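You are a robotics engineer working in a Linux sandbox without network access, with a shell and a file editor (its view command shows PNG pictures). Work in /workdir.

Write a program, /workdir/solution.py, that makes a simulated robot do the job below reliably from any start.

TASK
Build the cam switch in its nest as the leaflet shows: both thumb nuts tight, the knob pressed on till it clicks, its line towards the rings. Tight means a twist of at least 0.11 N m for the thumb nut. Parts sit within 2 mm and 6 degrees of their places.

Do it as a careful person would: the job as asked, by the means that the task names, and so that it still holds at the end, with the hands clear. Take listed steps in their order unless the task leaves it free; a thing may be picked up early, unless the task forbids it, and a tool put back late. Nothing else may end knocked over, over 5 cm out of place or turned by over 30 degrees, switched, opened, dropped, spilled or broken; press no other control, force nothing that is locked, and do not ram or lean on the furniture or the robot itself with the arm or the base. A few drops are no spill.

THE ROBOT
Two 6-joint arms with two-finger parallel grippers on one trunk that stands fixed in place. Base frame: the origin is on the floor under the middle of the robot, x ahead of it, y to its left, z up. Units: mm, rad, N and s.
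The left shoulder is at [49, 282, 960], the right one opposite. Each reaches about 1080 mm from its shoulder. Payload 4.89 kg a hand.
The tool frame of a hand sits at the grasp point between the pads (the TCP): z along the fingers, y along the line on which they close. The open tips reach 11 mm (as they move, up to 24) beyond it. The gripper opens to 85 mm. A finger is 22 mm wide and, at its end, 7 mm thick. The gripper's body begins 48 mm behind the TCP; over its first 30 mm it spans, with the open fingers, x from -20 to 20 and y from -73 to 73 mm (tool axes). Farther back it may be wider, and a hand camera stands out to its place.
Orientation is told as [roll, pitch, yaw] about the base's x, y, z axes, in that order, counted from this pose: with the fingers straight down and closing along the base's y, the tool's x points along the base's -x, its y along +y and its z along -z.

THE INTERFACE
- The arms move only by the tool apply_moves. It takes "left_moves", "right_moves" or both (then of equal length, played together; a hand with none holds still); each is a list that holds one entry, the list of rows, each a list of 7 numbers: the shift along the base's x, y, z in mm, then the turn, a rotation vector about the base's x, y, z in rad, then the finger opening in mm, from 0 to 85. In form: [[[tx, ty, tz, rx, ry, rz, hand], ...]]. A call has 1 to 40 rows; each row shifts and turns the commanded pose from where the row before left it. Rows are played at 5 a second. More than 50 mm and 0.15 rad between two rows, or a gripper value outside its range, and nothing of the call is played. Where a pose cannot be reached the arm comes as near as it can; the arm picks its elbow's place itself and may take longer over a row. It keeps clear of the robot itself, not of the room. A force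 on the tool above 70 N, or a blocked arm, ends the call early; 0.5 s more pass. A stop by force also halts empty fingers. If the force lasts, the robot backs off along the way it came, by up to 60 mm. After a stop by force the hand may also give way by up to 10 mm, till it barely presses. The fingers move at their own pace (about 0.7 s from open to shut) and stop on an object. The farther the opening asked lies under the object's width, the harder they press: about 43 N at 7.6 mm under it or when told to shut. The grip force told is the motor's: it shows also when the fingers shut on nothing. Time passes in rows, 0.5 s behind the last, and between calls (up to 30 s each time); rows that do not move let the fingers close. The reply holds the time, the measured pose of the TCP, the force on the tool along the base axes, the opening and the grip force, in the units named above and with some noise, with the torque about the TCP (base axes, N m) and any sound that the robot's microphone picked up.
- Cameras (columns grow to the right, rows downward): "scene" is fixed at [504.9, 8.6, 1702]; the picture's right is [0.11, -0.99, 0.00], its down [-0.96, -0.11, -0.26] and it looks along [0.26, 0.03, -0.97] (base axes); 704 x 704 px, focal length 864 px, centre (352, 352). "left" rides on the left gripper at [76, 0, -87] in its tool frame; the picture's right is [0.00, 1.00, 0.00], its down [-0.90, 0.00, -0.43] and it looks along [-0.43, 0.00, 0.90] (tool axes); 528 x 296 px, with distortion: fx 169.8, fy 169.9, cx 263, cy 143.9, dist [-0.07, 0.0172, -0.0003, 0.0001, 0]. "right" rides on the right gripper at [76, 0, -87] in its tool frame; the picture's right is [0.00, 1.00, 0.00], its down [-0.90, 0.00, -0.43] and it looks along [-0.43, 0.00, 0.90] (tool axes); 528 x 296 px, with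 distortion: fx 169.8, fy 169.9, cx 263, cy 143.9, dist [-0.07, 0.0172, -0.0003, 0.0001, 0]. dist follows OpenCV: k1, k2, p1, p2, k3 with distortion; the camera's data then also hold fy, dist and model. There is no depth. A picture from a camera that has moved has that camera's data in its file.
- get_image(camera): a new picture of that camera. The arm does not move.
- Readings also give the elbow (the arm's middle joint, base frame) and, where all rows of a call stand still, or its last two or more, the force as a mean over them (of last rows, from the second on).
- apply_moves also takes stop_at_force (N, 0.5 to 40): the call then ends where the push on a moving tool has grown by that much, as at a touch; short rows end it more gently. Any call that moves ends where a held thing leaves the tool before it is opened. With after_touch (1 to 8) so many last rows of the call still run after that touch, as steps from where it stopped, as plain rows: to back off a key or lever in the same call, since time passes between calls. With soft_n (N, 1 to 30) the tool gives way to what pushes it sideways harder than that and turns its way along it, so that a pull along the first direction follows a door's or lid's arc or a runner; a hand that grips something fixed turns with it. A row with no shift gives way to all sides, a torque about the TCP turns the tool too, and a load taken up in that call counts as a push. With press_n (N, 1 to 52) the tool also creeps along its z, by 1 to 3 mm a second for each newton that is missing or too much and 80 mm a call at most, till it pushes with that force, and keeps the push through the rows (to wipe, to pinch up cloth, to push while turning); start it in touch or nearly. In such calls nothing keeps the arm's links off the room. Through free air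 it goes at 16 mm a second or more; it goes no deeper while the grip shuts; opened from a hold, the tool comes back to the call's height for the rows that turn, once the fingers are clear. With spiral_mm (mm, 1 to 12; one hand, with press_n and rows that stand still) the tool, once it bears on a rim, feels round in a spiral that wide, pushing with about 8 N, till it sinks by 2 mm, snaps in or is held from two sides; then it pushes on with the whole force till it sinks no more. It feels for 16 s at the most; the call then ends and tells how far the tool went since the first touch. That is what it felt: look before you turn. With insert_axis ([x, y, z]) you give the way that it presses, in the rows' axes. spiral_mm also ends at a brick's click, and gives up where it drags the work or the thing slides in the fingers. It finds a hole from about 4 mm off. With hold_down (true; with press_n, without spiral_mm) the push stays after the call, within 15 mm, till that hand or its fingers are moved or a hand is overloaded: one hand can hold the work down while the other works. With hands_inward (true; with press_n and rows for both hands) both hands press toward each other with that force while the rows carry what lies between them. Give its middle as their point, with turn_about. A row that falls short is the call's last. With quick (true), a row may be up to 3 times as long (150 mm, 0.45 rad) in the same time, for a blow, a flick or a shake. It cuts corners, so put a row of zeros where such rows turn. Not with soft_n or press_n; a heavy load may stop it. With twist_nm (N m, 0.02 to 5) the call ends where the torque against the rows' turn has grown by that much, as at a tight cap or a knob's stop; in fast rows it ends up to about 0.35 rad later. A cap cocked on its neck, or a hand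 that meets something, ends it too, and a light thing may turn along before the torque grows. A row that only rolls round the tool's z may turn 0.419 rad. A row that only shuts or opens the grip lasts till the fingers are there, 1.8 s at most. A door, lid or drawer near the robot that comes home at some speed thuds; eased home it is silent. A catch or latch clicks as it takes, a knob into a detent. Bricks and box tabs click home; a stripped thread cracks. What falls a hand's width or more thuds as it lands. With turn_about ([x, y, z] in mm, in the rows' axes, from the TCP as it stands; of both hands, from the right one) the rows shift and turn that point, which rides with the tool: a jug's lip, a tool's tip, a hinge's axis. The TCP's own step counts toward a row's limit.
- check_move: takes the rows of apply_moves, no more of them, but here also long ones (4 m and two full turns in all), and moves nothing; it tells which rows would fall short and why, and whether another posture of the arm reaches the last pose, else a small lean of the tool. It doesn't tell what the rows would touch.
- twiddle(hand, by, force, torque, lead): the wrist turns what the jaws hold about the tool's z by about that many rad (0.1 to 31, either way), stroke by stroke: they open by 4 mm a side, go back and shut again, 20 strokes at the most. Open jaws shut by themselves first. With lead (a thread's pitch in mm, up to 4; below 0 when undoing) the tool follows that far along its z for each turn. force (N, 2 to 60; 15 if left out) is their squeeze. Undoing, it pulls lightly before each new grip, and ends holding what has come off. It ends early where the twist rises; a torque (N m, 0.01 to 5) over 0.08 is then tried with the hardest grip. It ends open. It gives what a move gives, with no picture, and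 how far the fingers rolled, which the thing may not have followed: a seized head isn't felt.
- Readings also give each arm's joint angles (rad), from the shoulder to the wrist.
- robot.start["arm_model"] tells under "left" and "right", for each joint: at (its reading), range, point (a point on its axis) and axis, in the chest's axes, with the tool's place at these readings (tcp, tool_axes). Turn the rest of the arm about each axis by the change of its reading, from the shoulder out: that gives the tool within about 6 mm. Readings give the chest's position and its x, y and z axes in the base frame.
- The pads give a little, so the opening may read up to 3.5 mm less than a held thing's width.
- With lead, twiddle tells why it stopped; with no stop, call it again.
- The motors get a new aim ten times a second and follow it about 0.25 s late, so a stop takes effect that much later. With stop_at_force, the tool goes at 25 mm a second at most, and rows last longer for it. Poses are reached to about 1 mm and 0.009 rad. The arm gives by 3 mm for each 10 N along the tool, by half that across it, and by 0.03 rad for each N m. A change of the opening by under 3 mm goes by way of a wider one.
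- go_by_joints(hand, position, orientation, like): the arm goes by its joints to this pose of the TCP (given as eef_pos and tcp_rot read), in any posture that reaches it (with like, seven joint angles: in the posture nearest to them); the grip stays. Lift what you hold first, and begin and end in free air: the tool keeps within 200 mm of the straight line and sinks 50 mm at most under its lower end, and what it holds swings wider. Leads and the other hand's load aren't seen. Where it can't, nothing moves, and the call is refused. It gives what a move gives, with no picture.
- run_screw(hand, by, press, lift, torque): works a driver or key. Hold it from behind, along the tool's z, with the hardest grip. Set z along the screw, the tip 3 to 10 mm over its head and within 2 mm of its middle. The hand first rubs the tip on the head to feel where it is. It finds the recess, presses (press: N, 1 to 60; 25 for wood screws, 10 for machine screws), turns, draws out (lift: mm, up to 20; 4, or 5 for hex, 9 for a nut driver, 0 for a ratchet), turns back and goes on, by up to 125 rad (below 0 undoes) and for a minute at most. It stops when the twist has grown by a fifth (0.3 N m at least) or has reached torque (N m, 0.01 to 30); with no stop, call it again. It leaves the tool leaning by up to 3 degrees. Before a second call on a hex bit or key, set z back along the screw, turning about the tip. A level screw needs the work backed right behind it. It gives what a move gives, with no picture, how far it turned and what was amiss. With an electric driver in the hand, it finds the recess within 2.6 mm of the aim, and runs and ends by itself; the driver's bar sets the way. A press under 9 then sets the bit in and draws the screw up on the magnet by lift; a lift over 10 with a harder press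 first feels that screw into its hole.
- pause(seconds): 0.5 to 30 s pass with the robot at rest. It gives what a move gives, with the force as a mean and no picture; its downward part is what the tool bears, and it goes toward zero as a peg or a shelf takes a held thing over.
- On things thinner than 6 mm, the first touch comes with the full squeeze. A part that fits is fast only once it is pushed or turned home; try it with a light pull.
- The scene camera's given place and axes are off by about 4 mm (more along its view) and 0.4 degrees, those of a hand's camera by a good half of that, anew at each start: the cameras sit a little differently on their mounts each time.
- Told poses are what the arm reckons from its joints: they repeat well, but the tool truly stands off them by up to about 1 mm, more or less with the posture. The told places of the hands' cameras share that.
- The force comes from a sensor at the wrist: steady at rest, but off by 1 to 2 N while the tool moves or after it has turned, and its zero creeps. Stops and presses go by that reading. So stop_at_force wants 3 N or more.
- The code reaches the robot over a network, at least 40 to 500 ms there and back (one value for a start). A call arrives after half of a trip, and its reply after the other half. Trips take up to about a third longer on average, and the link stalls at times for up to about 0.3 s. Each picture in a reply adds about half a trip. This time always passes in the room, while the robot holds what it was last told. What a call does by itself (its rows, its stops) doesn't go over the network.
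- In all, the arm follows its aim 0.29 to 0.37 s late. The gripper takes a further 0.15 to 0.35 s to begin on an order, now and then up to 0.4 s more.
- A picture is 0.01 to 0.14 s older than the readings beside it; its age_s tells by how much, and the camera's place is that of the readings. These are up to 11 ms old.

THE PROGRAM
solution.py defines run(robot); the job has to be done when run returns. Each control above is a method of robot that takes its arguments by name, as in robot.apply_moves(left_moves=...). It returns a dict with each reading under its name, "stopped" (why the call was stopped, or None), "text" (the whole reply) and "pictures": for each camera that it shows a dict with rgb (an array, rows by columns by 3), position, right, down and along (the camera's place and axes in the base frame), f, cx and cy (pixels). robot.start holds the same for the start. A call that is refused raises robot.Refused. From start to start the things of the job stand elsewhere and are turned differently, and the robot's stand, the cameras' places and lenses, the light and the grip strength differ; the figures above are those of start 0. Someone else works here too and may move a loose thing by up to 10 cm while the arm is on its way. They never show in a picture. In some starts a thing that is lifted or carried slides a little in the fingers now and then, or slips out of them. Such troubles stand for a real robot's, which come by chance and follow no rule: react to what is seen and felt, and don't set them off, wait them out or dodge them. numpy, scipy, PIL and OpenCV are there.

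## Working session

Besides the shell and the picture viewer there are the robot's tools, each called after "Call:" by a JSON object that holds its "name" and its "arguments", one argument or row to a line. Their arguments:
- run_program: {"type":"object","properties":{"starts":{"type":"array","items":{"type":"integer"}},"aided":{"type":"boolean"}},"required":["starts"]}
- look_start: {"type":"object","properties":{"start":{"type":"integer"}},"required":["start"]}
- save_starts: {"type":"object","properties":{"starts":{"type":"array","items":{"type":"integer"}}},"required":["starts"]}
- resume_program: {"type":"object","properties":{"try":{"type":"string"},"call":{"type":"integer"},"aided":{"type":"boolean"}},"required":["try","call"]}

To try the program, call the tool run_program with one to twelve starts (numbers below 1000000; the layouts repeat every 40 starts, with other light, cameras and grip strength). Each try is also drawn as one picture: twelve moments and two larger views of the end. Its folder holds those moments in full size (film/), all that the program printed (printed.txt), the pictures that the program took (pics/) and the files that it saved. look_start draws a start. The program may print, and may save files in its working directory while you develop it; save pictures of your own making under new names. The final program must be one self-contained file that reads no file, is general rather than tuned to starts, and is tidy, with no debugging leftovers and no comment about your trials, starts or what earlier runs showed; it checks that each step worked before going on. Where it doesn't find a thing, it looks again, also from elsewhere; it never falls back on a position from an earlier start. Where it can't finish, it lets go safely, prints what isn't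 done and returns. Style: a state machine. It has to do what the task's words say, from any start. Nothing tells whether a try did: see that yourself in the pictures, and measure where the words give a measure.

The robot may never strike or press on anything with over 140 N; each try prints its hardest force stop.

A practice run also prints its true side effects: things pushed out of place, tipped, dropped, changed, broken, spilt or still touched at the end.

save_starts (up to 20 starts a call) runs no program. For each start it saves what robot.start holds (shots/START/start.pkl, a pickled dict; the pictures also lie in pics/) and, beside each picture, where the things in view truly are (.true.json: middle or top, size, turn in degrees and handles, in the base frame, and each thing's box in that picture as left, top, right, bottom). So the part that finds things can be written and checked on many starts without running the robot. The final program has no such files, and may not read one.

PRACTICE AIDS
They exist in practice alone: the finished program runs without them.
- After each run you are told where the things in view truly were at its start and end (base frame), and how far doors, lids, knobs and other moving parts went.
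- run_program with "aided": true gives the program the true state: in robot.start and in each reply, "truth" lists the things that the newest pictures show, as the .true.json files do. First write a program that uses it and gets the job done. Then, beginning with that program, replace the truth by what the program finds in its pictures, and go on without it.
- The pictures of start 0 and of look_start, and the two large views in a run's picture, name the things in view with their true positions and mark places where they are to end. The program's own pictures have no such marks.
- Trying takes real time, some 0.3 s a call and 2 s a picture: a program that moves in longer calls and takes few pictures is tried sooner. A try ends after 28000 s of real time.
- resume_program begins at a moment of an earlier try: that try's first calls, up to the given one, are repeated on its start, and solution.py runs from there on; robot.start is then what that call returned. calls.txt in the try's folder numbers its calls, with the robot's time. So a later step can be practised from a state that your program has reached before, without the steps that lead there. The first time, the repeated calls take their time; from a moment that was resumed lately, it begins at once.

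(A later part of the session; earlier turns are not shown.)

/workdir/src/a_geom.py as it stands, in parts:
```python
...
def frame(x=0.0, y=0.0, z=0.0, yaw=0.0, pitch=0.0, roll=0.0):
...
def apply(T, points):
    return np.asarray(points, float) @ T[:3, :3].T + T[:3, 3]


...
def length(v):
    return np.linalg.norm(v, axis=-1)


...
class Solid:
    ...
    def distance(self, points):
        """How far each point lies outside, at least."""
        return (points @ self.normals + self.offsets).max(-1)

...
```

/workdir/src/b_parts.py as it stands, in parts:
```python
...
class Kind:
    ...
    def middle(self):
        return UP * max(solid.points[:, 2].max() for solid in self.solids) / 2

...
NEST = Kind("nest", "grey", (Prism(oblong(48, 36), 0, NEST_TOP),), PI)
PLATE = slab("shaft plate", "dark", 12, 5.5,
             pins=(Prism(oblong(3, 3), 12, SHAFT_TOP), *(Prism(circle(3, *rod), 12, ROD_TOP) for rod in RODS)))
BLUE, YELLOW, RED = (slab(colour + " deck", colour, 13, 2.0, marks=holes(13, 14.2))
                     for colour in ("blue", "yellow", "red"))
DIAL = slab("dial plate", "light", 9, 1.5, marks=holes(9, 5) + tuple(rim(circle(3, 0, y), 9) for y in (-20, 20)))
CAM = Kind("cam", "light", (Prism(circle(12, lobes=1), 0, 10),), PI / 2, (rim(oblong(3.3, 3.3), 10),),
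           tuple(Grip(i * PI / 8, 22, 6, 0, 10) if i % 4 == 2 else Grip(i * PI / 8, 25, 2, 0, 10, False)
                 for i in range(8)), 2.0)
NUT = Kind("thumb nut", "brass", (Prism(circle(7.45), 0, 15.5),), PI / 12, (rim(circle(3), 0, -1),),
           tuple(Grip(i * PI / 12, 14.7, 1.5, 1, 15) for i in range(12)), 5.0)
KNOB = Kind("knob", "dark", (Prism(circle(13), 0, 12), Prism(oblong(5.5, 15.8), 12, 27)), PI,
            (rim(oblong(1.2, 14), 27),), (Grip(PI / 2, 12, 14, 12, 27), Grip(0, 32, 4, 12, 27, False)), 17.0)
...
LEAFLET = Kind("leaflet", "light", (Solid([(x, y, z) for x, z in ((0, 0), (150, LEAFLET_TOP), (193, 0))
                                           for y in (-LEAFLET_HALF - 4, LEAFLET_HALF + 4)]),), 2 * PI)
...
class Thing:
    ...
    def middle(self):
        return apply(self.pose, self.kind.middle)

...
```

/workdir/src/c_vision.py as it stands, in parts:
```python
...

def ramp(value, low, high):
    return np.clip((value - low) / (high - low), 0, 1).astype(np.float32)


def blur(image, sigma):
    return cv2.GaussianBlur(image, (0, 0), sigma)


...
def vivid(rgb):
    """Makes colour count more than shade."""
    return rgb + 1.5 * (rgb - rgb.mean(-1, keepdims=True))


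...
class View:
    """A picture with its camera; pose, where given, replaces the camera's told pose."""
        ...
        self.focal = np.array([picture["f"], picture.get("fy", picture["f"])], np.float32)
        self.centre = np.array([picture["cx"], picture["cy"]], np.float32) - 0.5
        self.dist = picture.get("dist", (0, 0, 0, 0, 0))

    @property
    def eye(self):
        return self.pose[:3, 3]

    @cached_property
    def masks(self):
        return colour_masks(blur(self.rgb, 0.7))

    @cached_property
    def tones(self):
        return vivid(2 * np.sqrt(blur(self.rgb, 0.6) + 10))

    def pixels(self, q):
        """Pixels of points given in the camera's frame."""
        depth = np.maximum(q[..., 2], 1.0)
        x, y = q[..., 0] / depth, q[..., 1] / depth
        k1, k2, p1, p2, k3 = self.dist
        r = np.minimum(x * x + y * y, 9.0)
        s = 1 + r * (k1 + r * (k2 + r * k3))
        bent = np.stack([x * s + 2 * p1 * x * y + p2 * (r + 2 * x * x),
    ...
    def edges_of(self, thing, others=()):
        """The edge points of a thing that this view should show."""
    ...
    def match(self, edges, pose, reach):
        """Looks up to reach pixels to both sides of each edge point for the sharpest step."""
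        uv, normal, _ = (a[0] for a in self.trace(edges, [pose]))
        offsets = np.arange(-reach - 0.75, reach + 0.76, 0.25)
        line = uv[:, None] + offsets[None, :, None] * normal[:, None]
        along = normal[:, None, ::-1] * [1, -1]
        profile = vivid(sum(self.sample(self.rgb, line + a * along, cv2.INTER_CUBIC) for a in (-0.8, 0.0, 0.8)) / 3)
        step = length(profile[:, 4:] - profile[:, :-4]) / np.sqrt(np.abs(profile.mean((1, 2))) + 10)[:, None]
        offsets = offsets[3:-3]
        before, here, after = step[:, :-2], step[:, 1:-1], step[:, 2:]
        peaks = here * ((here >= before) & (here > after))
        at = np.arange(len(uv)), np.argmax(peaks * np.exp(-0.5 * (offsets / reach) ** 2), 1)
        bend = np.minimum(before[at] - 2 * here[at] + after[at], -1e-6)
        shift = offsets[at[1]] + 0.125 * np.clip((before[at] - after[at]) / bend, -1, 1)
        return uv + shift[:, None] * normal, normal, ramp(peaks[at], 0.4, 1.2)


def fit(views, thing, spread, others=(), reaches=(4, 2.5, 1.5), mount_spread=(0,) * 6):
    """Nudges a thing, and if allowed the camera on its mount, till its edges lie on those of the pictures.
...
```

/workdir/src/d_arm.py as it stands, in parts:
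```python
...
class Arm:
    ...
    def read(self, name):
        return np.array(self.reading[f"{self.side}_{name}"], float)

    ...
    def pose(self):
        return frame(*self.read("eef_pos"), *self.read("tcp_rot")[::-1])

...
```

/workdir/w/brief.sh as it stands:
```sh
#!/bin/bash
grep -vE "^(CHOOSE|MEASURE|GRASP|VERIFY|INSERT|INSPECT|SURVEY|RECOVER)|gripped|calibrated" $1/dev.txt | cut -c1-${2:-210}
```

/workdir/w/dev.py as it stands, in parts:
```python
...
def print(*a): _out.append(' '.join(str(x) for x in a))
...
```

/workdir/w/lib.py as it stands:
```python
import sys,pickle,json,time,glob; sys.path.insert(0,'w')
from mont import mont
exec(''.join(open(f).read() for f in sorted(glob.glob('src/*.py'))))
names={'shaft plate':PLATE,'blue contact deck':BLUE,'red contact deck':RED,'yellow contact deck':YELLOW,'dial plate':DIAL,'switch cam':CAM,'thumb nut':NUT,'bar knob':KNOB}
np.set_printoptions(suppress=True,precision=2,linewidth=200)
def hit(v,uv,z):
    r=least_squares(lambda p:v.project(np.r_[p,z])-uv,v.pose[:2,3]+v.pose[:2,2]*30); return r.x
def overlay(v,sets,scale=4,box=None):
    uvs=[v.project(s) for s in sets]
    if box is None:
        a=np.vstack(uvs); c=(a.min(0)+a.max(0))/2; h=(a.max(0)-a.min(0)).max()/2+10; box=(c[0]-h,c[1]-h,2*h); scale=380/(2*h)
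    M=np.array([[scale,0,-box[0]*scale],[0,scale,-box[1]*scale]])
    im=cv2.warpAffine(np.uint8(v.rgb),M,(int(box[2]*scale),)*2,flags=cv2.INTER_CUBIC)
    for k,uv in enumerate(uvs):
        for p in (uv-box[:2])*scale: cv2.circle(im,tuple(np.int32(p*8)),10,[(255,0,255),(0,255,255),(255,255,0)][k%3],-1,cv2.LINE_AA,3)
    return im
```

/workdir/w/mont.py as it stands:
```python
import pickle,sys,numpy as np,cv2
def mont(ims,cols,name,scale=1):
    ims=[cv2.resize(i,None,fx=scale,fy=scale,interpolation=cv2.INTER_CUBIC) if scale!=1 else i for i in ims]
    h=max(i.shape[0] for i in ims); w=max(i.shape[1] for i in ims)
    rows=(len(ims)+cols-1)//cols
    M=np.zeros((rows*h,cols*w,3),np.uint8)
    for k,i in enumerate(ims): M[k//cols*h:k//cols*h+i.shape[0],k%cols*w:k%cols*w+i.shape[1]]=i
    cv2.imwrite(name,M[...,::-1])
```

```bash
cd /workdir && for s in 2 12 15; do echo "=== $s"; w/brief.sh runs/011_start$s 190 | grep -v "seated\|down foot" | head -60; done
```

```text
=== 2
plan (556, 66, 1055, 611, -399, 1024) {'until': 8}
   loose odd [('blue deck', [767.0, 193.0], 0.82, True, [757.0, 194.0, 736.0]), ('yellow deck', [725.0, 106.0], 0.8, True, [716.0, 107.0, 736.0]), ('red deck', [891.0, 89.0], 0.9, True, [881
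CALIBRATE step 0 call 3 t=6.3
   measure shaft plate [ 766.8  -181.69] 0.95 1.0 [-1.89  1.15] | true-est ([0.2, -0.3, -0.3], -0.2, 0)
   again shaft plate [ 767.26 -181.19] 0.99 [0.46 0.5 ] [ 0.65 -0.    0.  ] -0.0 16.0 1.0 3.51 | true-est ([-0.3, -0.8, -0.3], -0.1, 0)
   held [ -0.37   0.   -27.2 ] slide -0.4 score 0.89 w 48.0 true-est in hand [ 0.52 -0.3  -0.1 ] tilt 0
   measure blue deck [757.59 194.21] 0.98 1.0 [-0.1   0.05] | true-est ([-0.6, -0.2, -0.8], 0.6, 0)
   again blue deck [757.89 194.4 ] 0.98 [0.3  0.19] [ 0.3 -0.1  0. ] -0.1 16.0 0.0 13.82 | true-est ([-0.9, -0.4, -0.8], 0.4, 0)
SHIFT step 1 call 53 t=116.4
  [55 apply_moves t=121.2] {'heard': 'thud', 'stopped': 'stopped in row 9 (right hand): the held thing left the tool; the commanded pose is now the measured one'}
shift: the right hand does not hold its part: it is 0.0 mm open
   loose odd [('blue deck', [659.0, 199.0], 0.79, False, [660.0, 200.0, 736.0])] missing {}
STUDY step 1 call 59 t=129.8
   study blue deck 4 views, truth [([660.0, 200.0, 736.0], -69.0, 0)]
     cand [659.6  199.74 736.96] tilt 1 score 0.96 ev 344 fill 1.00
     cand [659.6  199.74 736.96] tilt 1 score 0.96 ev 344 fill 1.00
     cand [659.61 199.74 736.96] tilt 1 score 0.96 ev 343 fill 1.00
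   studied blue deck [659.6  199.74] 0.96 736.96 0.53 | true-est ([0.4, 0.3, -1.0], -0.3, 0)
   measure blue deck [659.43 199.7 ] 0.98 1.0 [-0.17 -0.04] | true-est ([0.6, 0.3, -0.8], -0.2, 0)
   again blue deck [659.69 199.81] 0.97 [0.26 0.11] [ 0.37 -0.    0.  ] -0.0 16.0 1.0 2.47 | true-est ([0.3, 0.2, -0.8], -0.2, 0)
   held [  0.88   0.   -22.2 ] slide 6.6 score 0.93 w 56.1 true-est in hand [ 0.52 -0.1  -7.2 ] tilt 2
SHIFT step 1 call 78 t=176.9
   set down [ 779.13 -204.85  752.5    -0.17   -0.      0.  ] gap 8.088177881038064 [0.2 0.4 1.9]
   measure blue deck [ 780.44 -204.98] 0.98 1.0 [-0.21  0.03] | true-est ([-0.4, 1.0, -0.8], -0.1, 0)
   again blue deck [ 780.7  -204.86] 0.98 [0.25 0.12] [-0.17 -0.    0.  ] -0.0 16.0 1.0 2.48 | true-est ([-0.7, 0.9, -0.8], -0.1, 0)
   held [  0.14   0.   -21.7 ] slide -0.9 score 0.83 w 56.1 true-est in hand [-0.38 -0.4  -0.5 ] tilt 0
   measure cam [ 738.05 -289.25] 1.00 1.0 [-0.64  0.59] | true-est ([-0.1, 0.3, -0.3], -0.6, 0)
   again cam [ 738.57 -289.47] 1.00 [ 0.51 -0.22] [-0.13 -0.    0.  ] -0.0 16.0 1.0 2.92 | true-est ([-0.6, 0.5, -0.3], 0.4, 0)
   held [ -0.11   0.   -26.4 ] slide -1.3 score 0.93 w 21.9 true-est in hand [0.47 0.06 0.1 ] tilt 0
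   measure yellow deck [716.15 106.81] 0.99 1.0 [0.11 0.47] | true-est ([-0.2, 0.2, -0.8], 0.0, 0)
   again yellow deck [716.44 107.18] 0.98 [0.28 0.37] [ 1.12 -0.    0.  ] -0.0 16.0 1.0 2.6 | true-est ([-0.4, -0.2, -0.8], -0.0, 0)
   held [  0.8   0.  -22.4] slide -0.9 score 0.92 w 56.1 true-est in hand [-0.17  0.77 -0.3 ] tilt 0
   measure cam [ 933.73 -325.51] 1.00 1.0 [-1.96 -0.66] | true-est ([0.3, 0.5, -0.3], -0.8, 0)
   again cam [ 934.38 -324.92] 1.00 [0.65 0.59] [ 0.68 -0.    0.  ] -0.0 16.0 1.0 3.16 | true-est ([-0.4, -0.1, -0.3], 0.6, 0)
   held [  0.52   0.   -26.2 ] slide 0.0 score 0.96 w 21.9 true-est in hand [-0.49 -0.45 -0.5 ] tilt 2
CALIBRATE step 5 call 171 t=368.9
   measure red deck [880.89  89.66] 1.00 1.0 [-0.8 -0.5] | true-est ([0.1, 0.3, -0.8], 0.5, 0)
   again red deck [881.13  89.37] 0.99 [ 0.24 -0.29] [-0.65 -0.    0.  ] -0.0 16.0 0.0 14.53 | true-est ([-0.1, 0.6, -0.8], 0.4, 0)
SHIFT step 5 call 188 t=405.8
   set down [779.9   80.08 752.1   -0.7   -0.     0.  ] gap 0.24459450640597424 [-0.1  0.4  1.1]
   measure red deck [780.16  80.09] 0.99 1.0 [0.09 0.27] | true-est ([-0.2, -0.1, -0.8], -0.0, 0)
   again red deck [780.14  80.12] 0.98 [-0.02  0.04] [ 0.87 -0.    0.  ] -0.0 16.0 1.0 2.53 | true-est ([-0.1, -0.1, -0.8], 0.1, 0)
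   held [ -0.05   0.   -23.4 ] slide -0.7 score 0.95 w 48.0 true-est in hand [-0.48  0.67 -0.81] tilt 0
   measure cam [922.23 -48.91] 1.00 1.0 [-1.46 -1.07] | true-est ([-0.2, -0.1, -0.3], -0.7, 0)
   again cam [922.48 -48.8 ] 1.00 [0.25 0.11] [-0.13 -0.1   0.  ] -0.1 16.0 0.0 15.91 | true-est ([-0.5, -0.2, -0.3], -0.2, 0)
SHIFT step 6 call 225 t=492.1
   set down [ 875.47 -172.44  757.     -0.26   -0.1     0.  ] gap 0.3837001287182602 [ 0.1  0.2 -0.4]
   measure cam [ 885.87 -175.69] 1.00 1.0 [-0.32  0.21] | true-est ([0.1, -0.3, -0.3], -0.4, 0)
   again cam [ 886.24 -175.98] 1.00 [ 0.37 -0.3 ] [-0.25 -0.    0.  ] -0.0 16.0 1.0 3.03 | true-est ([-0.2, -0.0, -0.3], 0.1, 0)
   held [ -0.11   0.   -25.8 ] slide -0.9 score 0.94 w 21.9 true-est in hand [ 0.39  0.28 -0.2 ] tilt 0
   measure dial plate [708.18 -45.12] 0.99 1.0 [-0.51 -0.28] | true-est ([-0.2, 0.1, -0.8], -0.4, 0)
   again dial plate [708.52 -44.99] 0.88 [0.34 0.13] [ 0.83 -0.    0.  ] -0.0 16.0 1.0 3.19 | true-est ([-0.5, -0.0, -0.8], -0.4, 0)
   held [ -0.86   0.   -22.5 ] slide -0.6 score 0.99 w 48.0 true-est in hand [ 0.26  0.2  -0.9 ] tilt 0
stopped by plan
wall {'apply_moves': 742, 'get_image': 133} cpu 15 calls 273 stopped by plan
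=== 12
plan (535, 168, 1029, 534, -172, 1076) {'until': 8}
CALIBRATE step 0 call 3 t=6.2
CALIBRATE step 0 call 22 t=44.2
   measure shaft plate [745.83 238.3 ] 0.97 1.0 [0.49 0.91] | true-est ([0.2, -0.3, -0.4], 0.3, 0)
   again shaft plate [746.24 237.99] 0.97 [ 0.42 -0.31] [-0.49 -0.    0.  ] -0.0 16.0 0.0 15.48 | true-est ([-0.2, 0.0, -0.4], 0.7, 0)
SHIFT step 0 call 40 t=78.8
   set down [660.05 214.97 757.7   -0.54  -0.     0.  ] gap 0.12412509642422265 [-0.1 -1.1  0.6]
   measure shaft plate [660.68 215.08] 0.99 1.0 [ 0.22 -0.3 ] | true-est ([-0.7, -0.1, -0.4], 0.6, 0)
   again shaft plate [660.92 215.14] 0.98 [0.24 0.07] [ 1.02 -0.    0.  ] -0.0 16.0 1.0 3.45 | true-est ([-0.9, -0.1, -0.4], -0.2, 0)
   held [ -0.55   0.   -25.4 ] slide 0.7 score 0.93 w 56.0 true-est in hand [-0.11  0.48 -0.4 ] tilt 0
   measure blue deck [887.18  92.36] 0.97 1.0 [-0.16 -1.03] | true-est ([-0.2, -0.4, -0.9], -0.4, 0)
   again blue deck [887.16  92.55] 0.96 [-0.02  0.18] [ 0.09 -0.    0.  ] -0.0 16.0 0.0 14.49 | true-est ([-0.2, -0.5, -0.9], -0.3, 0)
SHIFT step 1 call 77 t=147.5
   set down [660.69 215.14 754.3    0.2   -0.     0.  ] gap -0.00530706342931353 [-1.1  0.1  0.9]
   measure blue deck [661.06 214.63] 0.98 1.0 [ 0.41 -0.2 ] | true-est ([-1.1, 0.4, -0.9], 0.3, 0)
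   again blue deck [660.52 214.28] 0.96 [-0.54 -0.35] [ 0.2 -0.   0. ] -0.0 16.0 1.0 2.55 | true-est ([-0.5, 0.7, -0.9], 0.3, 0)
   held [ -0.58   0.   -23.  ] slide 0.7 score 0.90 w 48.0 true-est in hand [ 0.68  0.65 -0.3 ] tilt 0
   measure cam [711.69 158.64] 1.00 1.0 [-0.14 -0.21] | true-est ([-0.7, 0.4, -0.4], 0.7, 0)
   again cam [711.71 158.42] 0.98 [ 0.02 -0.22] [ 0.7 -0.   0. ] -0.0 16.0 1.0 2.93 | true-est ([-0.7, 0.6, -0.4], 1.1, 0)
   held [  0.45   0.   -25.7 ] slide 0.4 score 0.95 w 22.0 true-est in hand [-1.41 -0.17 -0.4 ] tilt 0
   measure yellow deck [713.98  84.53] 0.90 1.0 [-0.21 -0.43] | true-est ([-1.0, 0.5, -0.9], 0.2, 0)
   again yellow deck [713.63  84.27] 0.99 [-0.35 -0.26] [ 0.01 -0.    0.  ] -0.0 16.0 1.0 2.56 | true-est ([-0.6, 0.7, -0.9], 0.1, 0)
   held [  0.08   0.   -23.4 ] slide 3.0 score 0.95 w 48.0 true-est in hand [ 0.82  0.61 -3.01] tilt 0
   pushed foot 35.9 [816.2  -9.8] [-0.002, -0.004, 1.572] F [-2.4 -1.3  9.5] T [-0.01, 0.07, 0.01] w 48.0 
   measure cam [ 858.21 -266.63] 1.00 1.0 [-2.13 -0.02] | true-est ([-1.2, 0.6, -0.4], 0.7, 0)
   again cam [ 857.52 -267.11] 1.00 [-0.69 -0.48] [-0.64 -0.    0.  ] -0.0 16.0 1.0 3.14 | true-est ([-0.5, 1.1, -0.4], 0.5, 0)
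   held [ -0.12   0.   -25.9 ] slide 0.7 score 0.94 w 22.0 true-est in hand [-0.85 -0.58 -0.8 ] tilt 2
   measure red deck [788.84 150.04] 1.00 1.0 [-0.07 -0.03] | true-est ([-0.8, -0.0, -0.9], -0.3, 0)
   again red deck [788.23 149.64] 1.00 [-0.61 -0.4 ] [ 0.02 -0.1   0.  ] -0.1 16.0 0.0 13.91 | true-est ([-0.2, 0.4, -0.9], -0.3, 0)
  [181 apply_moves t=343.5] {'stopped': 'stopped in row 5 (right hand): the held thing left the tool; the commanded pose is now the measured one'}
grasp: the right hand does not hold its part: it is 0.0 mm open
   loose odd [('red deck', [793.0, 158.0], 0.87, False, [792.0, 158.0, 736.0])] missing {}
STUDY step 5 call 185 t=351.3
   study red deck 4 views, truth [([792.0, 158.0, 736.0], 92.0, 0)]
     cand [792.71 158.05 737.19] tilt 0 score 0.96 ev 344 fill 1.00
     cand [792.71 158.05 737.19] tilt 0 score 0.96 ev 342 fill 1.00
     cand [792.71 158.05 737.19] tilt 0 score 0.96 ev 342 fill 1.00
   studied red deck [792.71 158.05] 0.96 737.19 0.18 | true-est ([-0.7, -0.1, -1.2], -0.3, 0)
   measure red deck [792.5  158.45] 0.97 1.0 [-0.21  0.4 ] | true-est ([-0.5, -0.5, -0.9], -0.2, 0)
   again red deck [792.89 158.18] 0.99 [ 0.39 -0.27] [ 0.04 -0.    0.  ] -0.0 16.0 0.0 14.45 | true-est ([-0.9, -0.2, -0.9], -0.5, 0)
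SHIFT step 5 call 202 t=389.7
   set down [750.09 125.   752.1   -0.02  -0.     0.  ] gap 0.04404343297096602 [1.1 0.4 0.6]
   measure red deck [751.1  124.43] 0.99 1.0 [ 0.59 -0.3 ] | true-est ([-1.1, -0.4, -0.9], 0.4, 0)
   again red deck [750.66 123.98] 1.00 [-0.44 -0.45] [-0.02 -0.    0.  ] -0.0 16.0 1.0 2.58 | true-est ([-0.7, 0.0, -0.9], 0.2, 0)
grasp: the right hand does not hold its part: it is 46.0 mm open
   loose odd [('red deck', [756.0, 135.0], 0.87, False, [755.0, 135.0, 736.0])] missing {}
STUDY step 5 call 221 t=429.8
   study red deck 4 views, truth [([755.0, 135.0, 736.0], 79.0, 0)]
     cand [756.22 134.49 737.  ] tilt 0 score 0.98 ev 390 fill 1.00
     cand [756.22 134.49 737.01] tilt 0 score 0.98 ev 389 fill 1.00
     cand [756.22 134.49 737.01] tilt 0 score 0.98 ev 389 fill 1.00
   studied red deck [756.22 134.49] 0.98 737.0 0.43 | true-est ([-1.2, 0.5, -1.0], 0.2, 0)
   measure red deck [756.21 134.57] 0.99 1.0 [-0.01  0.07] | true-est ([-1.2, 0.4, -0.9], 0.3, 0)
   again red deck [755.79 134.38] 0.98 [-0.43 -0.19] [-0.2 -0.   0. ] -0.0 16.0 1.0 2.65 | true-est ([-0.8, 0.6, -0.9], 0.2, 0)
   held [  0.31   0.   -22.4 ] slide 6.8 score 0.92 w 56.0 true-est in hand [-0.55  0.51 -6.1 ] tilt 0
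SHIFT step 5 call 240 t=471.2
   set down [749.69 124.95 752.8    0.17  -0.     0.  ] gap 6.324682108234356 [ 0.7 -0.4  0.8]
   measure red deck [749.86 124.7 ] 1.00 1.0 [0.03 0.03] | true-est ([-0.9, 0.3, -0.9], -0.1, 0)
   again red deck [749.61 124.34] 0.99 [-0.26 -0.37] [ 0.18 -0.    0.  ] -0.0 16.0 1.0 2.5 | true-est ([-0.6, 0.7, -0.9], 0.0, 0)
   held [  0.03   0.   -22.2 ] slide 0.3 score 0.89 w 56.0 true-est in hand [-1.    0.41  0.1 ] tilt 0
=== 15
plan (507, 327, 1015, 554, -87, 1050) {'until': 8}
   loose odd [('blue deck', [739.0, 17.0], 0.86, True, [746.0, 21.0, 736.0]), ('yellow deck', [887.0, 326.0], 0.86, True, [895.0, 330.0, 736.0]), ('red deck', [776.0, 297.0], 0.88, True, [78
CALIBRATE step 0 call 3 t=6.2
   measure shaft plate [646.6  312.22] 0.99 1.0 [-0.07  0.89] | true-est ([-0.6, -0.2, 0.1], 0.1, 0)
   again shaft plate [646.7  311.76] 0.94 [ 0.1  -0.46] [-0.18 -0.    0.  ] -0.0 16.0 1.0 3.4 | true-est ([-0.7, 0.2, 0.1], 0.5, 0)
   held [  0.03   0.   -25.8 ] slide 0.7 score 0.83 w 56.0 true-est in hand [-0.31  0.28 -0.3 ] tilt 0
   measure blue deck [745.52  20.89] 0.97 1.0 [-1.15 -0.44] | true-est ([0.5, 0.1, -0.4], 0.5, 0)
   again blue deck [745.6  20.7] 0.95 [ 0.08 -0.19] [-0.78 -0.    0.  ] -0.0 16.0 1.0 2.53 | true-est ([0.4, 0.3, -0.4], 0.3, 0)
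   held [ -0.47   0.   -21.8 ] slide -0.1 score 0.89 w 56.0 true-est in hand [0.44 0.16 0.4 ] tilt 0
   measure cam [689.01 237.75] 1.00 1.0 [-0.51  0.23] | true-est ([-0.0, 0.2, 0.1], -1.2, 0)
   again cam [689.39 237.51] 1.00 [ 0.38 -0.24] [ 0.28 -0.    0.  ] -0.0 16.0 1.0 3.02 | true-est ([-0.4, 0.5, 0.1], 0.4, 0)
  [76 apply_moves t=146.2] {'heard': 'thud', 'stopped': 'stopped in row 8 (left hand): the held thing left the tool; the commanded pose is now the measured one'}
inspect: the left hand does not hold its part: it is 0.0 mm open
   loose odd [('cam', [701.0, 225.0], 0.86, False, [700.0, 225.0, 735.0])] missing {}
STUDY step 2 call 80 t=152.9
   study cam 4 views, truth [([700.0, 225.0, 735.0], -128.0, 0), ([752.0, -79.0, 735.0], 173.0, 0), ([880.0, 149.0, 735.0], 15.0, 0)]
     cand [700.14 224.39 735.1 ] tilt 0 score 0.97 ev 128 fill 0.82
     cand [700.17 224.4  735.07] tilt 0 score 0.96 ev 127 fill 0.82
     cand [700.16 224.39 735.05] tilt 0 score 0.96 ev 126 fill 0.82
   studied cam [700.14 224.39] 0.97 735.1 0.28 | true-est ([-0.1, 0.6, -0.1], -0.8, 0)
   measure cam [700.05 224.65] 1.00 1.0 [-0.09  0.26] | true-est ([-0.0, 0.4, 0.1], -0.3, 0)
   again cam [700.04 224.27] 1.00 [-0.01 -0.38] [ 0.13 -0.    0.  ] -0.0 16.0 1.0 2.96 | true-est ([-0.0, 0.7, 0.1], -0.3, 0)
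   held [ -1.18   0.   -26.4 ] slide -0.6 score 0.91 w 22.0 true-est in hand [-0.29  0.47 -0.29] tilt 1
   measure yellow deck [895.18 329.47] 0.93 1.0 [ 0.51 -0.86] | true-est ([-0.2, 0.5, -0.4], -0.4, 0)
   again yellow deck [895.63 329.62] 1.00 [0.45 0.15] [-0.25 -0.    0.  ] -0.0 16.0 1.0 2.49 | true-est ([-0.6, 0.4, -0.4], 0.0, 0)
   held [  0.13   0.   -23.3 ] slide -0.1 score 0.98 w 48.0 true-est in hand [-0.36  0.27  0.4 ] tilt 0
   measure cam [752.24 -79.26] 1.00 1.0 [-1.43 -0.59] | true-est ([-0.2, 0.3, 0.1], 0.5, 0)
   again cam [751.84 -79.52] 1.00 [-0.4  -0.25] [-0.92 -0.    0.  ] -0.0 16.0 1.0 3.05 | true-est ([0.2, 0.5, 0.1], 0.4, 0)
   held [  0.1   0.  -25.7] slide -0.8 score 0.91 w 22.0 true-est in hand [0.42 0.28 0.3 ] tilt 0
   measure red deck [783.79 301.68] 0.98 1.0 [0.12 0.35] | true-est ([0.2, 0.3, -0.4], -0.6, 0)
   again red deck [784.09 301.34] 0.98 [ 0.3  -0.33] [ 0.13 -0.    0.  ] -0.0 16.0 1.0 2.41 | true-est ([-0.1, 0.7, -0.4], -0.4, 0)
   held [  0.19   0.   -23.4 ] slide -0.0 score 0.99 w 48.0 true-est in hand [-0.41  0.2  -0.5 ] tilt 0
   measure cam [879.49 149.19] 0.98 1.0 [-1.18 -1.14] | true-est ([0.5, -0.2, 0.1], -0.4, 0)
   again cam [879.54 149.13] 1.00 [ 0.05 -0.06] [-0.52 -0.    0.  ] -0.0 10.0 1.0 3.62 | true-est ([0.5, -0.1, 0.1], -0.4, 0)
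   held [  0.03   0.   -25.9 ] slide -2.0 score 0.81 w 22.0 true-est in hand [0.99 0.78 0.4 ] tilt 5
   measure dial plate [705.12 125.58] 0.98 1.0 [-1.55 -0.75] | true-est ([-0.1, 0.4, -0.4], -0.2, 0)
   again dial plate [705.31 125.55] 0.99 [ 0.19 -0.03] [ 0.33 -0.    0.  ] -0.0 16.0 1.0 3.23 | true-est ([-0.3, 0.4, -0.4], -0.2, 0)
   held [  0.24   0.   -21.7 ] slide -0.3 score 0.93 w 56.0 true-est in hand [-0.02 -0.6  -0.2 ] tilt 0
stopped by plan
wall {'apply_moves': 532, 'get_image': 122} cpu 12 calls 219 stopped by plan
```

```bash
cd /workdir && for s in 1 4 8 14 16 19; do echo "=== $s"; grep -A8 -m1 "^verify:" runs/011_start$s/dev.txt >/dev/null; awk '/^verify:/{f=1} f' runs/011_start$s/dev.txt | grep -vE "^(CHOOSE|MEASURE|GRASP|VERIFY|INSERT|INSPECT|SURVEY|RECOVER)|gripped|calibrated" | cut -c1-170 | head -9; done;  w/brief.sh runs/011_start8 190 | sed -n 6,22p
```

```text
=== 1
verify: the cam does not seem to sit
   loose odd [] missing {'cam': 1}
SEARCH step 2 call 113 t=209.7
STUDY step 2 call 113 t=209.7
   study cam 4 views, truth [([714.0, -234.0, 735.0], 75.0, 0), ([766.0, -10.0, 757.0], 0.0, 0), ([885.0, -218.0, 735.0], -180.0, 0)]
     cand [677.73  39.17 739.38] tilt 72 score 0.62 ev 18 fill 1.00
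     cand [677.73  39.17 739.38] tilt 72 score 0.62 ev 18 fill 1.00
     cand [680.46  38.43 746.25] tilt 84 score 0.60 ev 15 fill 1.00
   studied cam [677.73  39.17] 0.62 739.38 71.55 | true-est ([88.3, -49.2, 17.6], 32.6, 0)
=== 4
verify: the cam does not seem to sit
   loose odd [] missing {'cam': 1}
SEARCH step 2 call 89 t=155.4
STUDY step 2 call 89 t=155.4
   study cam 4 views, truth [([715.0, 90.0, 757.0], 0.0, 0), ([754.0, -43.0, 735.0], -133.0, 0), ([736.0, 4.0, 735.0], 91.0, 0)]
     cand [736.47   4.43 741.09] tilt 150 score 0.70 ev 42 fill 0.97
     cand [736.47   4.43 741.09] tilt 150 score 0.70 ev 42 fill 0.97
     cand [736.47   4.45 741.12] tilt 150 score 0.69 ev 41 fill 0.97
   studied cam [736.47   4.43] 0.70 741.09 149.9 | true-est ([-0.5, -0.4, -6.1], 0.2, 0)
=== 8
verify: the cam does not seem to sit
   loose odd [] missing {'cam': 1}
SEARCH step 2 call 125 t=248.6
STUDY step 2 call 125 t=248.6
   study cam 4 views, truth [([700.0, 122.0, 735.0], 171.0, 0), ([824.0, -89.0, 735.0], -35.0, 0), ([865.0, 40.0, 757.0], -180.0, 0)]
     cand [885.75  78.59 748.08] tilt 67 score 0.56 ev 11 fill 0.96
     cand [885.75  78.59 748.08] tilt 67 score 0.56 ev 11 fill 0.96
     cand [888.61  79.36 743.83] tilt 71 score 0.57 ev 10 fill 0.94
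   studied cam [885.75  78.59] 0.56 748.08 66.84 | true-est ([-20.8, -38.6, 8.9], -9.1, 0)
=== 14
verify: the cam does not seem to sit
   loose odd [] missing {'cam': 1}
SEARCH step 6 call 191 t=342.2
STUDY step 6 call 191 t=342.2
   study cam 4 views, truth [([716.0, 90.0, 770.0], 0.0, 0), ([716.0, 90.0, 757.0], 180.0, 0), ([715.0, 90.0, 783.0], 90.0, 0)]
     cand [718.53  89.6  787.48] tilt 84 score 0.62 ev 17 fill 0.79
     cand [718.53  89.6  787.48] tilt 84 score 0.62 ev 17 fill 0.79
     cand [718.44  89.48 787.75] tilt 98 score 0.59 ev 12 fill 0.79
   studied cam [718.53  89.6 ] 0.62 787.48 83.52 | true-est ([-3.5, 0.4, -4.5], 30.2, 0)
=== 16
verify: the cam does not seem to sit
   loose odd [] missing {'cam': 1}
SEARCH step 2 call 103 t=198.8
STUDY step 2 call 103 t=198.8
   study cam 4 views, truth [([789.0, -243.0, 735.0], -71.0, 0), ([611.0, 6.0, 735.0], 50.0, 0), ([766.0, -11.0, 757.0], 90.0, 0)]
     cand [790.04  27.26 744.41] tilt 128 score 0.54 ev 6 fill 0.90
     cand [790.04  27.26 744.41] tilt 128 score 0.54 ev 6 fill 0.90
     cand [789.93  27.03 744.6 ] tilt 128 score 0.51 ev 1 fill 0.89
   loose odd [] missing {'cam': 1}
=== 19
verify: the cam does not seem to sit
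   loose odd [] missing {'cam': 1}
SEARCH step 2 call 103 t=185.4
STUDY step 2 call 103 t=185.4
   study cam 4 views, truth [([811.0, 177.0, 735.0], 55.0, 0), ([864.0, -10.0, 757.0], 90.0, 0), ([917.0, -67.0, 735.0], 5.0, 0)]
     cand [916.37 -66.26 739.37] tilt 151 score 0.75 ev 48 fill 0.98
     cand [916.37 -66.27 739.37] tilt 151 score 0.75 ev 48 fill 0.98
     cand [916.51 -66.25 739.6 ] tilt 150 score 0.71 ev 40 fill 0.98
   studied cam [916.37 -66.27] 0.75 739.37 150.97 | true-est ([0.6, -0.7, -4.4], -1.5, 0)
   held [ -0.37   0.   -26.6 ] slide 4.6 score 0.71 w 48.1 true-est in hand [-0.13 -0.38  0.2 ] tilt 0
SHIFT step 0 call 33 t=69.5
   set down [734.98  34.63 756.8   -1.63  -0.     0.  ] gap 0.32811979812754544 [ 0.  -0.1  0.4]
   measure shaft plate [735.23  34.99] 0.96 1.0 [-0.15  0.32] | true-est ([-0.2, 0.0, -0.2], 0.3, 0)
   again shaft plate [736.08  34.61] 0.92 [ 0.85 -0.38] [-0.06 -0.    0.  ] -0.0 16.0 1.0 3.42 | true-est ([-1.1, 0.4, -0.2], 0.5, 0)
   held [  0.22   0.   -25.5 ] slide 0.2 score 0.68 w 56.0 true-est in hand [-0.66 -0.3   0.  ] tilt 0
   down foot 8.0 [864.7  39.6] [0.0, -0.004, -0.003] F [0.  0.2 3.5] T [0.01, 0.07, -0.01] w 56.0 
   seated shaft plate [864.42  39.46] 0.98 [ 0.67 -0.34  0.01] | true-est ([0.6, 0.5, 0.1], -0.2, 0)
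   measure blue deck [792.48 255.87] 0.95 1.0 [ 0.16 -0.67] | true-est ([-0.5, 0.1, -0.7], -0.5, 0)
   again blue deck [792.46 255.78] 0.54 [-0.02 -0.1 ] [ 0.13 -0.    0.  ] -0.0 16.0 1.0 2.43 | true-est ([-77.5, 19.2, -0.7], 0.7, 0)
grasp: the left hand does not hold its part: it is 0.0 mm open
   loose odd [('blue deck', [715.0, 275.0], 0.81, False, [715.0, 275.0, 736.0])] missing {}
STUDY step 1 call 72 t=139.9
   study blue deck 4 views, truth [([715.0, 275.0, 736.0], 98.0, 0)]
     cand [715.09 274.35 736.83] tilt 0 score 0.96 ev 341 fill 1.00
     cand [715.12 274.37 736.82] tilt 0 score 0.96 ev 340 fill 1.00
     cand [715.12 274.37 736.82] tilt 0 score 0.96 ev 340 fill 1.00
```

```bash
cd /workdir && grep -n -B3 -A3 "0.54 " runs/011_start8/dev.txt | cut -c1-150 | head; cat > w/t1.py <<'EOF'
exec(open('w/lib.py').read())
L=pickle.load(open('runs/011_start8/log.pkl','rb'))
ims=[]
for i in range(60,70):
    n,k,r=L[i]
    if n=='get_image': print(i,k); ims.append(r['pictures'][k['camera']]['rgb'])
mont(ims,1,'pics/a.png',2)
for f in sorted(glob.glob('runs/011_start*/log.pkl')):
    s=pickle.load(open(f,'rb'))[0][2]; o=[]
    for c in('left','right','scene'):
        im=np.float32(s['pictures'][c]['rgb']); b=cv2.blur(im,(1,3))
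        st=length(vivid(b[:,1:]-b[:,:-1]))/np.sqrt(im.mean(-1)[:,1:]+10)
        o.append(np.round(np.percentile(st,[50,75]),2).tolist())
    print(f,o)
EOF
python3 w/t1.py
```

```text
31-MEASURE step 1 call 60 t=118.0
32-   measure blue deck [792.48 255.87] 0.95 1.0 [ 0.16 -0.67] | true-est ([-0.5, 0.1, -0.7], -0.5, 0)
33-GRASP step 1 call 62 t=123.0
34:   again blue deck [792.46 255.78] 0.54 [-0.02 -0.1 ] [ 0.13 -0.    0.  ] -0.0 16.0 1.0 2.43 | true-est ([-77.5, 19.2, -0.7], 0.7, 0)
35-grasp: the left hand does not hold its part: it is 0.0 mm open
36-RECOVER step 1 call 68 t=132.3
37-SURVEY step 1 call 70 t=136.2
--
63-   again cam [ 763.26 -127.56] 1.00 [ 0.09 -0.08] [-0.81 -0.    0.  ] -0.0 16.0 1.0 2.99 | true-est ([-0.3, 0.6, -0.2], -1.0, 0)
64-   gripped 22.0 29.5 [-0.2 -0.1  0.2] [ 0.43 -0.72  0.66]
60 {'camera': 'scene'}
62 {'camera': 'left'}
65 {'camera': 'left'}
runs/011_start1/log.pkl [[0.28, 0.46], [0.28, 0.44], [0.45, 0.68]]
runs/011_start10/log.pkl [[0.27, 0.45], [0.37, 0.55], [0.2, 0.34]]
runs/011_start11/log.pkl [[0.31, 0.47], [0.23, 0.38], [0.2, 0.35]]
runs/011_start12/log.pkl [[0.29, 0.45], [0.33, 0.5], [0.46, 0.69]]
runs/011_start14/log.pkl [[0.39, 0.62], [0.25, 0.41], [0.38, 0.6]]
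runs/011_start15/log.pkl [[0.5, 0.74], [0.24, 0.38], [0.22, 0.38]]
runs/011_start16/log.pkl [[0.27, 0.45], [0.23, 0.37], [0.23, 0.37]]
runs/011_start19/log.pkl [[0.22, 0.36], [0.26, 0.41], [0.29, 0.48]]
runs/011_start2/log.pkl [[0.45, 0.69], [0.23, 0.37], [0.23, 0.37]]
runs/011_start4/log.pkl [[0.31, 0.49], [0.29, 0.46], [0.47, 0.73]]
runs/011_start7/log.pkl [[0.22, 0.37], [0.23, 0.36], [0.45, 0.69]]
runs/011_start8/log.pkl [[0.51, 0.79], [0.42, 0.64], [0.28, 0.46]]
```

View /workdir/pics/a.png

```text
read_image /workdir/pics/a.png failed: ret.returncode=1, ret.stderr=b'convert: the picture is 1408x4224 pixels; each side may be at most 4096\n'
```

```bash
cd /workdir && cat >> w/lib.py <<'EOF'
import re
KINDS={k.name:k for k in (NEST,PLATE,BLUE,RED,YELLOW,DIAL,CAM,NUT,KNOB,LEAFLET)}
class _R: pass
def views_of(run):
    L=pickle.load(open(run+'/log.pkl','rb')); txt=open(run+'/dev.txt').read()
    r=_R(); r.start=L[0][2]; arms={s:Arm(r,s) for s in('left','right')}
    for m in re.finditer(r'calibrated (\w+) \d+ \[(.*?)\]',txt):
        arms[m[1]].camera=arms[m[1]].camera@frame(*np.array(m[2].split(),float)/[1,1,1,1e3,1e3,1e3]); arms[m[1]].calibrated=True
    states=[(int(m[3]),m[1],int(m[2])) for m in re.finditer(r'^([A-Z]+) step (\d+) call (\d+)',txt,re.M)]
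    for i,(n,k,rep) in enumerate(L):
        for s in arms:
            if s+'_moves' in k or k.get('hand')==s: arms[s].reading=rep
        if n=='get_image' and k['camera']!='scene':
            a=arms[k['camera']]; st=[s for s in states if s[0]<i][-1]
            yield i,st[1],st[2],View(rep['pictures'][a.side],a.pose@a.camera,165),rep.get('truth'),a
def true_thing(t):
    k=names[t['name']]; return Thing(k,frame(*t['centre'][:2],t['centre'][2]-(36 if k is PLATE else 8 if k is NUT else np.floor(k.middle[2])),np.radians(t['yaw'])))
def studies(pattern):
    for f in sorted(glob.glob(pattern+'/extra.pkl')):
        for e in pickle.load(open(f,'rb')):
            if e[0]=='study':
                yield f.split('/')[1],e[1],[View(p,p['pose'],165) for p in e[2]],KINDS[e[3]],np.float64(e[4]),[Thing(KINDS[n],p) for n,p in e[5]],[t for t in e[6] or [] if names.get(t['name']) is KINDS[e[3]]]
EOF
python3 - <<'EOF'
import re
s=open('/workdir/src/c_vision.py').read()
s=s.replace('''    @cached_property
    def tones(self):''','''    @cached_property
    def grain(self):
        """The usual step between neighbouring pixels, which is noise."""
        steps = length(vivid(np.diff(cv2.blur(self.rgb, (1, 3)), axis=1)))
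        return np.median(steps / np.sqrt(self.rgb[:, 1:].mean(-1) + 10))

    @cached_property
    def tones(self):''')
s=s.replace("ramp(peaks[at], 0.4, 1.2)","ramp(peaks[at] - GK * self.grain, 0, 0.8)")
s=s.replace("def ramp(","GK=2\ndef ramp(",1)
open('/workdir/src/c_vision.py','w').write(s)
EOF
cat > w/t2.py <<'EOF'
exec(open('w/lib.py').read())
rng=np.random.default_rng(0)
for run in sorted(glob.glob('runs/011_start*')):
    V=[x for x in views_of(run) if x[1]=='GRASP'][:6]
    out={}
    for GK in (1.6,2.2,2.8):
        pos=[];neg=[]
        for i,st,step,v,T,a in V:
            th=[true_thing(t) for t in T if t['name'] in names and t['tilt']==0]
            p=min(th,key=lambda t:length(t.xy-a.pose[:2,3]))
            if length(p.xy-a.pose[:2,3])<10: pos.append(fit([v],p,(5,5,0,.2,0,0),[t for t in th if t is not p])[0].score)
            for d in ((0,75),(0,-75),(-70,0)):
                q=Thing(p.kind,frame(*apply(a.pose,[d[0]-30,d[1],0])[:2],730,1.))
                if min(t.distance(q.middle) for t in th)>40 and len(v.edges_of(q))>10: neg.append(fit([v],q,(5,5,0,.2,0,0))[0].score)
        out[GK]=(np.round(min(pos),2).item(),np.round(np.median(pos),2).item(),np.round(np.median(neg),2).item(),np.round(max(neg),2).item())
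    print(run[5:],round(V[0][3].grain,2),out)
EOF
python3 w/t2.py
```

```text
Traceback (most recent call last):
  File "/workdir/w/t2.py", line 15, in <module>
    out[GK]=(np.round(min(pos),2).item(),np.round(np.median(pos),2).item(),np.round(np.median(neg),2).item(),np.round(max(neg),2).item())
                      ~~~^^^^^
ValueError: min() iterable argument is empty
```

```bash
cd /workdir && cat > w/t1.py <<'EOF'
exec(open('w/lib.py').read())
for i,st,step,v,T,a in views_of('runs/011_start1'):
    print(i,st,step,a.pose[:3,3],[ (t['name'],t['centre']) for t in T][:3])
    if i>60: break
EOF
python3 w/t1.py | tail; sed -i 's/rep.get(.truth.),a$/rep.get("truth"),copy.copy(a)/; s/^import re$/import re,copy/' w/lib.py; python3 w/t2.py
```

```text
25 CALIBRATE 0 [749.7 -57.5 848.8] [('shaft plate', [811.0, 293.0, 766.0]), ('blue contact deck', [632.0, 161.0, 736.0]), ('switch cam', [714.0, -234.0, 735.0])]
27 CALIBRATE 0 [742.9   1.1 848.6] [('shaft plate', [811.0, 293.0, 766.0]), ('blue contact deck', [632.0, 161.0, 736.0]), ('switch cam', [714.0, -234.0, 735.0])]
29 CALIBRATE 0 [812.9 -26.9 848.5] [('shaft plate', [811.0, 293.0, 766.0]), ('blue contact deck', [632.0, 161.0, 736.0]), ('switch cam', [714.0, -234.0, 735.0])]
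31 CALIBRATE 0 [787.3  36.3 848. ] [('shaft plate', [811.0, 293.0, 766.0]), ('blue contact deck', [632.0, 161.0, 736.0]), ('switch cam', [714.0, -234.0, 735.0])]
33 MEASURE 0 [878.8 282.2 848.1] [('shaft plate', [811.0, 293.0, 766.0]), ('blue contact deck', [632.0, 161.0, 736.0]), ('switch cam', [714.0, -234.0, 735.0])]
36 GRASP 0 [811.  293.4 792.4] [('shaft plate', [811.0, 293.0, 766.0]), ('blue contact deck', [632.0, 161.0, 736.0]), ('switch cam', [714.0, -234.0, 735.0])]
48 MEASURE 0 [759.3 214.5 847.3] [('shaft plate', [735.0, 140.0, 766.0]), ('blue contact deck', [632.0, 161.0, 736.0]), ('switch cam', [714.0, -234.0, 735.0])]
51 GRASP 0 [734.3 141.5 789.4] [('shaft plate', [735.0, 140.0, 766.0]), ('blue contact deck', [632.0, 161.0, 736.0]), ('switch cam', [714.0, -234.0, 735.0])]
57 INSPECT 0 [766.   -9.2 797.9] [('shaft plate', [765.0, -9.0, 809.0]), ('blue contact deck', [632.0, 161.0, 736.0]), ('switch cam', [714.0, -234.0, 735.0])]
64 VERIFY 0 [764.7  -9.5 848.1] [('shaft plate', [765.0, -10.0, 774.0]), ('blue contact deck', [632.0, 161.0, 736.0]), ('switch cam', [714.0, -234.0, 735.0])]
011_start1 0.24 {1.6: (0.82, 0.93, 0.11, 0.17), 2.2: (0.82, 0.93, 0.02, 0.15), 2.8: (0.79, 0.93, 0.01, 0.15)}
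011_start10 0.26 {1.6: (0.95, 0.99, 0.04, 0.24), 2.2: (0.95, 0.99, 0.01, 0.12), 2.8: (0.94, 0.99, 0.0, 0.1)}
011_start11 0.24 {1.6: (0.74, 0.75, 0.05, 0.1), 2.2: (0.74, 0.75, 0.01, 0.04), 2.8: (0.74, 0.75, 0.0, 0.02)}
011_start12 0.21 {1.6: (0.94, 0.97, 0.05, 0.3), 2.2: (0.94, 0.97, 0.01, 0.17), 2.8: (0.94, 0.97, 0.01, 0.11)}
011_start14 0.34 {1.6: (0.96, 0.99, 0.06, 0.33), 2.2: (0.96, 0.99, 0.02, 0.22), 2.8: (0.96, 0.99, 0.0, 0.13)}
011_start15 0.45 {1.6: (0.94, 1.0, 0.04, 0.32), 2.2: (0.9, 1.0, 0.0, 0.18), 2.8: (0.8, 1.0, 0.0, 0.2)}
011_start16 0.2 {1.6: (0.95, 0.98, 0.06, 0.22), 2.2: (0.94, 0.98, 0.05, 0.22), 2.8: (0.94, 0.98, 0.01, 0.22)}
011_start19 0.27 {1.6: (0.74, 0.97, 0.07, 0.17), 2.2: (0.74, 0.97, 0.05, 0.15), 2.8: (0.72, 0.97, 0.04, 0.1)}
011_start2 0.2 {1.6: (0.97, 0.98, 0.05, 0.37), 2.2: (0.97, 0.98, 0.03, 0.27), 2.8: (0.97, 0.98, 0.03, 0.2)}
011_start4 0.26 {1.6: (0.81, 0.99, 0.03, 0.25), 2.2: (0.81, 0.99, 0.0, 0.16), 2.8: (0.81, 0.99, 0.0, 0.08)}
011_start7 0.23 {1.6: (0.95, 1.0, 0.03, 0.12), 2.2: (0.95, 1.0, 0.02, 0.18), 2.8: (0.95, 1.0, 0.01, 0.19)}
011_start8 0.49 {1.6: (0.9, 0.95, 0.13, 0.3), 2.2: (0.84, 0.92, 0.04, 0.19), 2.8: (0.78, 0.92, 0.04, 0.19)}
```

```bash
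cd /workdir && sed -i 's/^GK=2$//; s/GK \* self.grain/2 * self.grain/' src/c_vision.py && python3 - <<'EOF'
s=open('/workdir/src/c_vision.py').read()
s=s.replace("vision\n\n\ndef ramp","vision\n\ndef ramp")
open('/workdir/src/c_vision.py','w').write(s)
EOF
head -5 src/c_vision.py; cat > w/t1.py <<'EOF'
exec(open('w/lib.py').read())
ims=[]
for run,call,V,kind,places,others,T in studies('runs/011_start*'):
    print(run,call,kind.name,len(V),len(places))
    if (run,call) in (('011_start1',121),('011_start11',44),('011_start15',88)): ims+= [np.uint8(v.rgb) for v in V]
mont(ims,2,'pics/a.png',1.4)
EOF
python3 w/t1.py | tr '\n' ';'
```

```text
# ------------------------------------------------------------------ vision

def ramp(value, low, high):
    return np.clip((value - low) / (high - low), 0, 1).astype(np.float32)

011_start1 121 cam 4 43694;011_start1 190 cam 4 43694;011_start1 259 cam 4 43694;011_start11 44 shaft plate 4 17580;011_start11 77 shaft plate 4 13826;011_start11 93 shaft plate 4 13826;011_start11 124 shaft plate 4 79687;011_start12 193 red deck 4 13454;011_start12 229 red deck 4 13454;011_start14 199 cam 4 41780;011_start14 272 cam 4 41780;011_start14 345 cam 4 41780;011_start15 88 cam 4 2420;011_start16 111 cam 4 40996;011_start16 166 cam 4 3168;011_start16 176 cam 4 3058;011_start16 186 cam 4 40996;011_start16 196 cam 4 6134;011_start16 206 cam 4 2420;011_start16 216 cam 4 3212;011_start16 227 cam 4 3212;011_start19 111 cam 4 41600;011_start19 184 cam 4 41600;011_start19 294 cam 4 41672;011_start2 67 blue deck 4 14102;011_start4 97 cam 4 40377;011_start4 117 cam 4 2420;011_start4 200 cam 4 40377;011_start4 270 cam 4 40377;011_start8 80 blue deck 4 13454;011_start8 133 cam 4 42335;011_start8 207 cam 4 42335;011_start8 281 cam 4 42335;
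```

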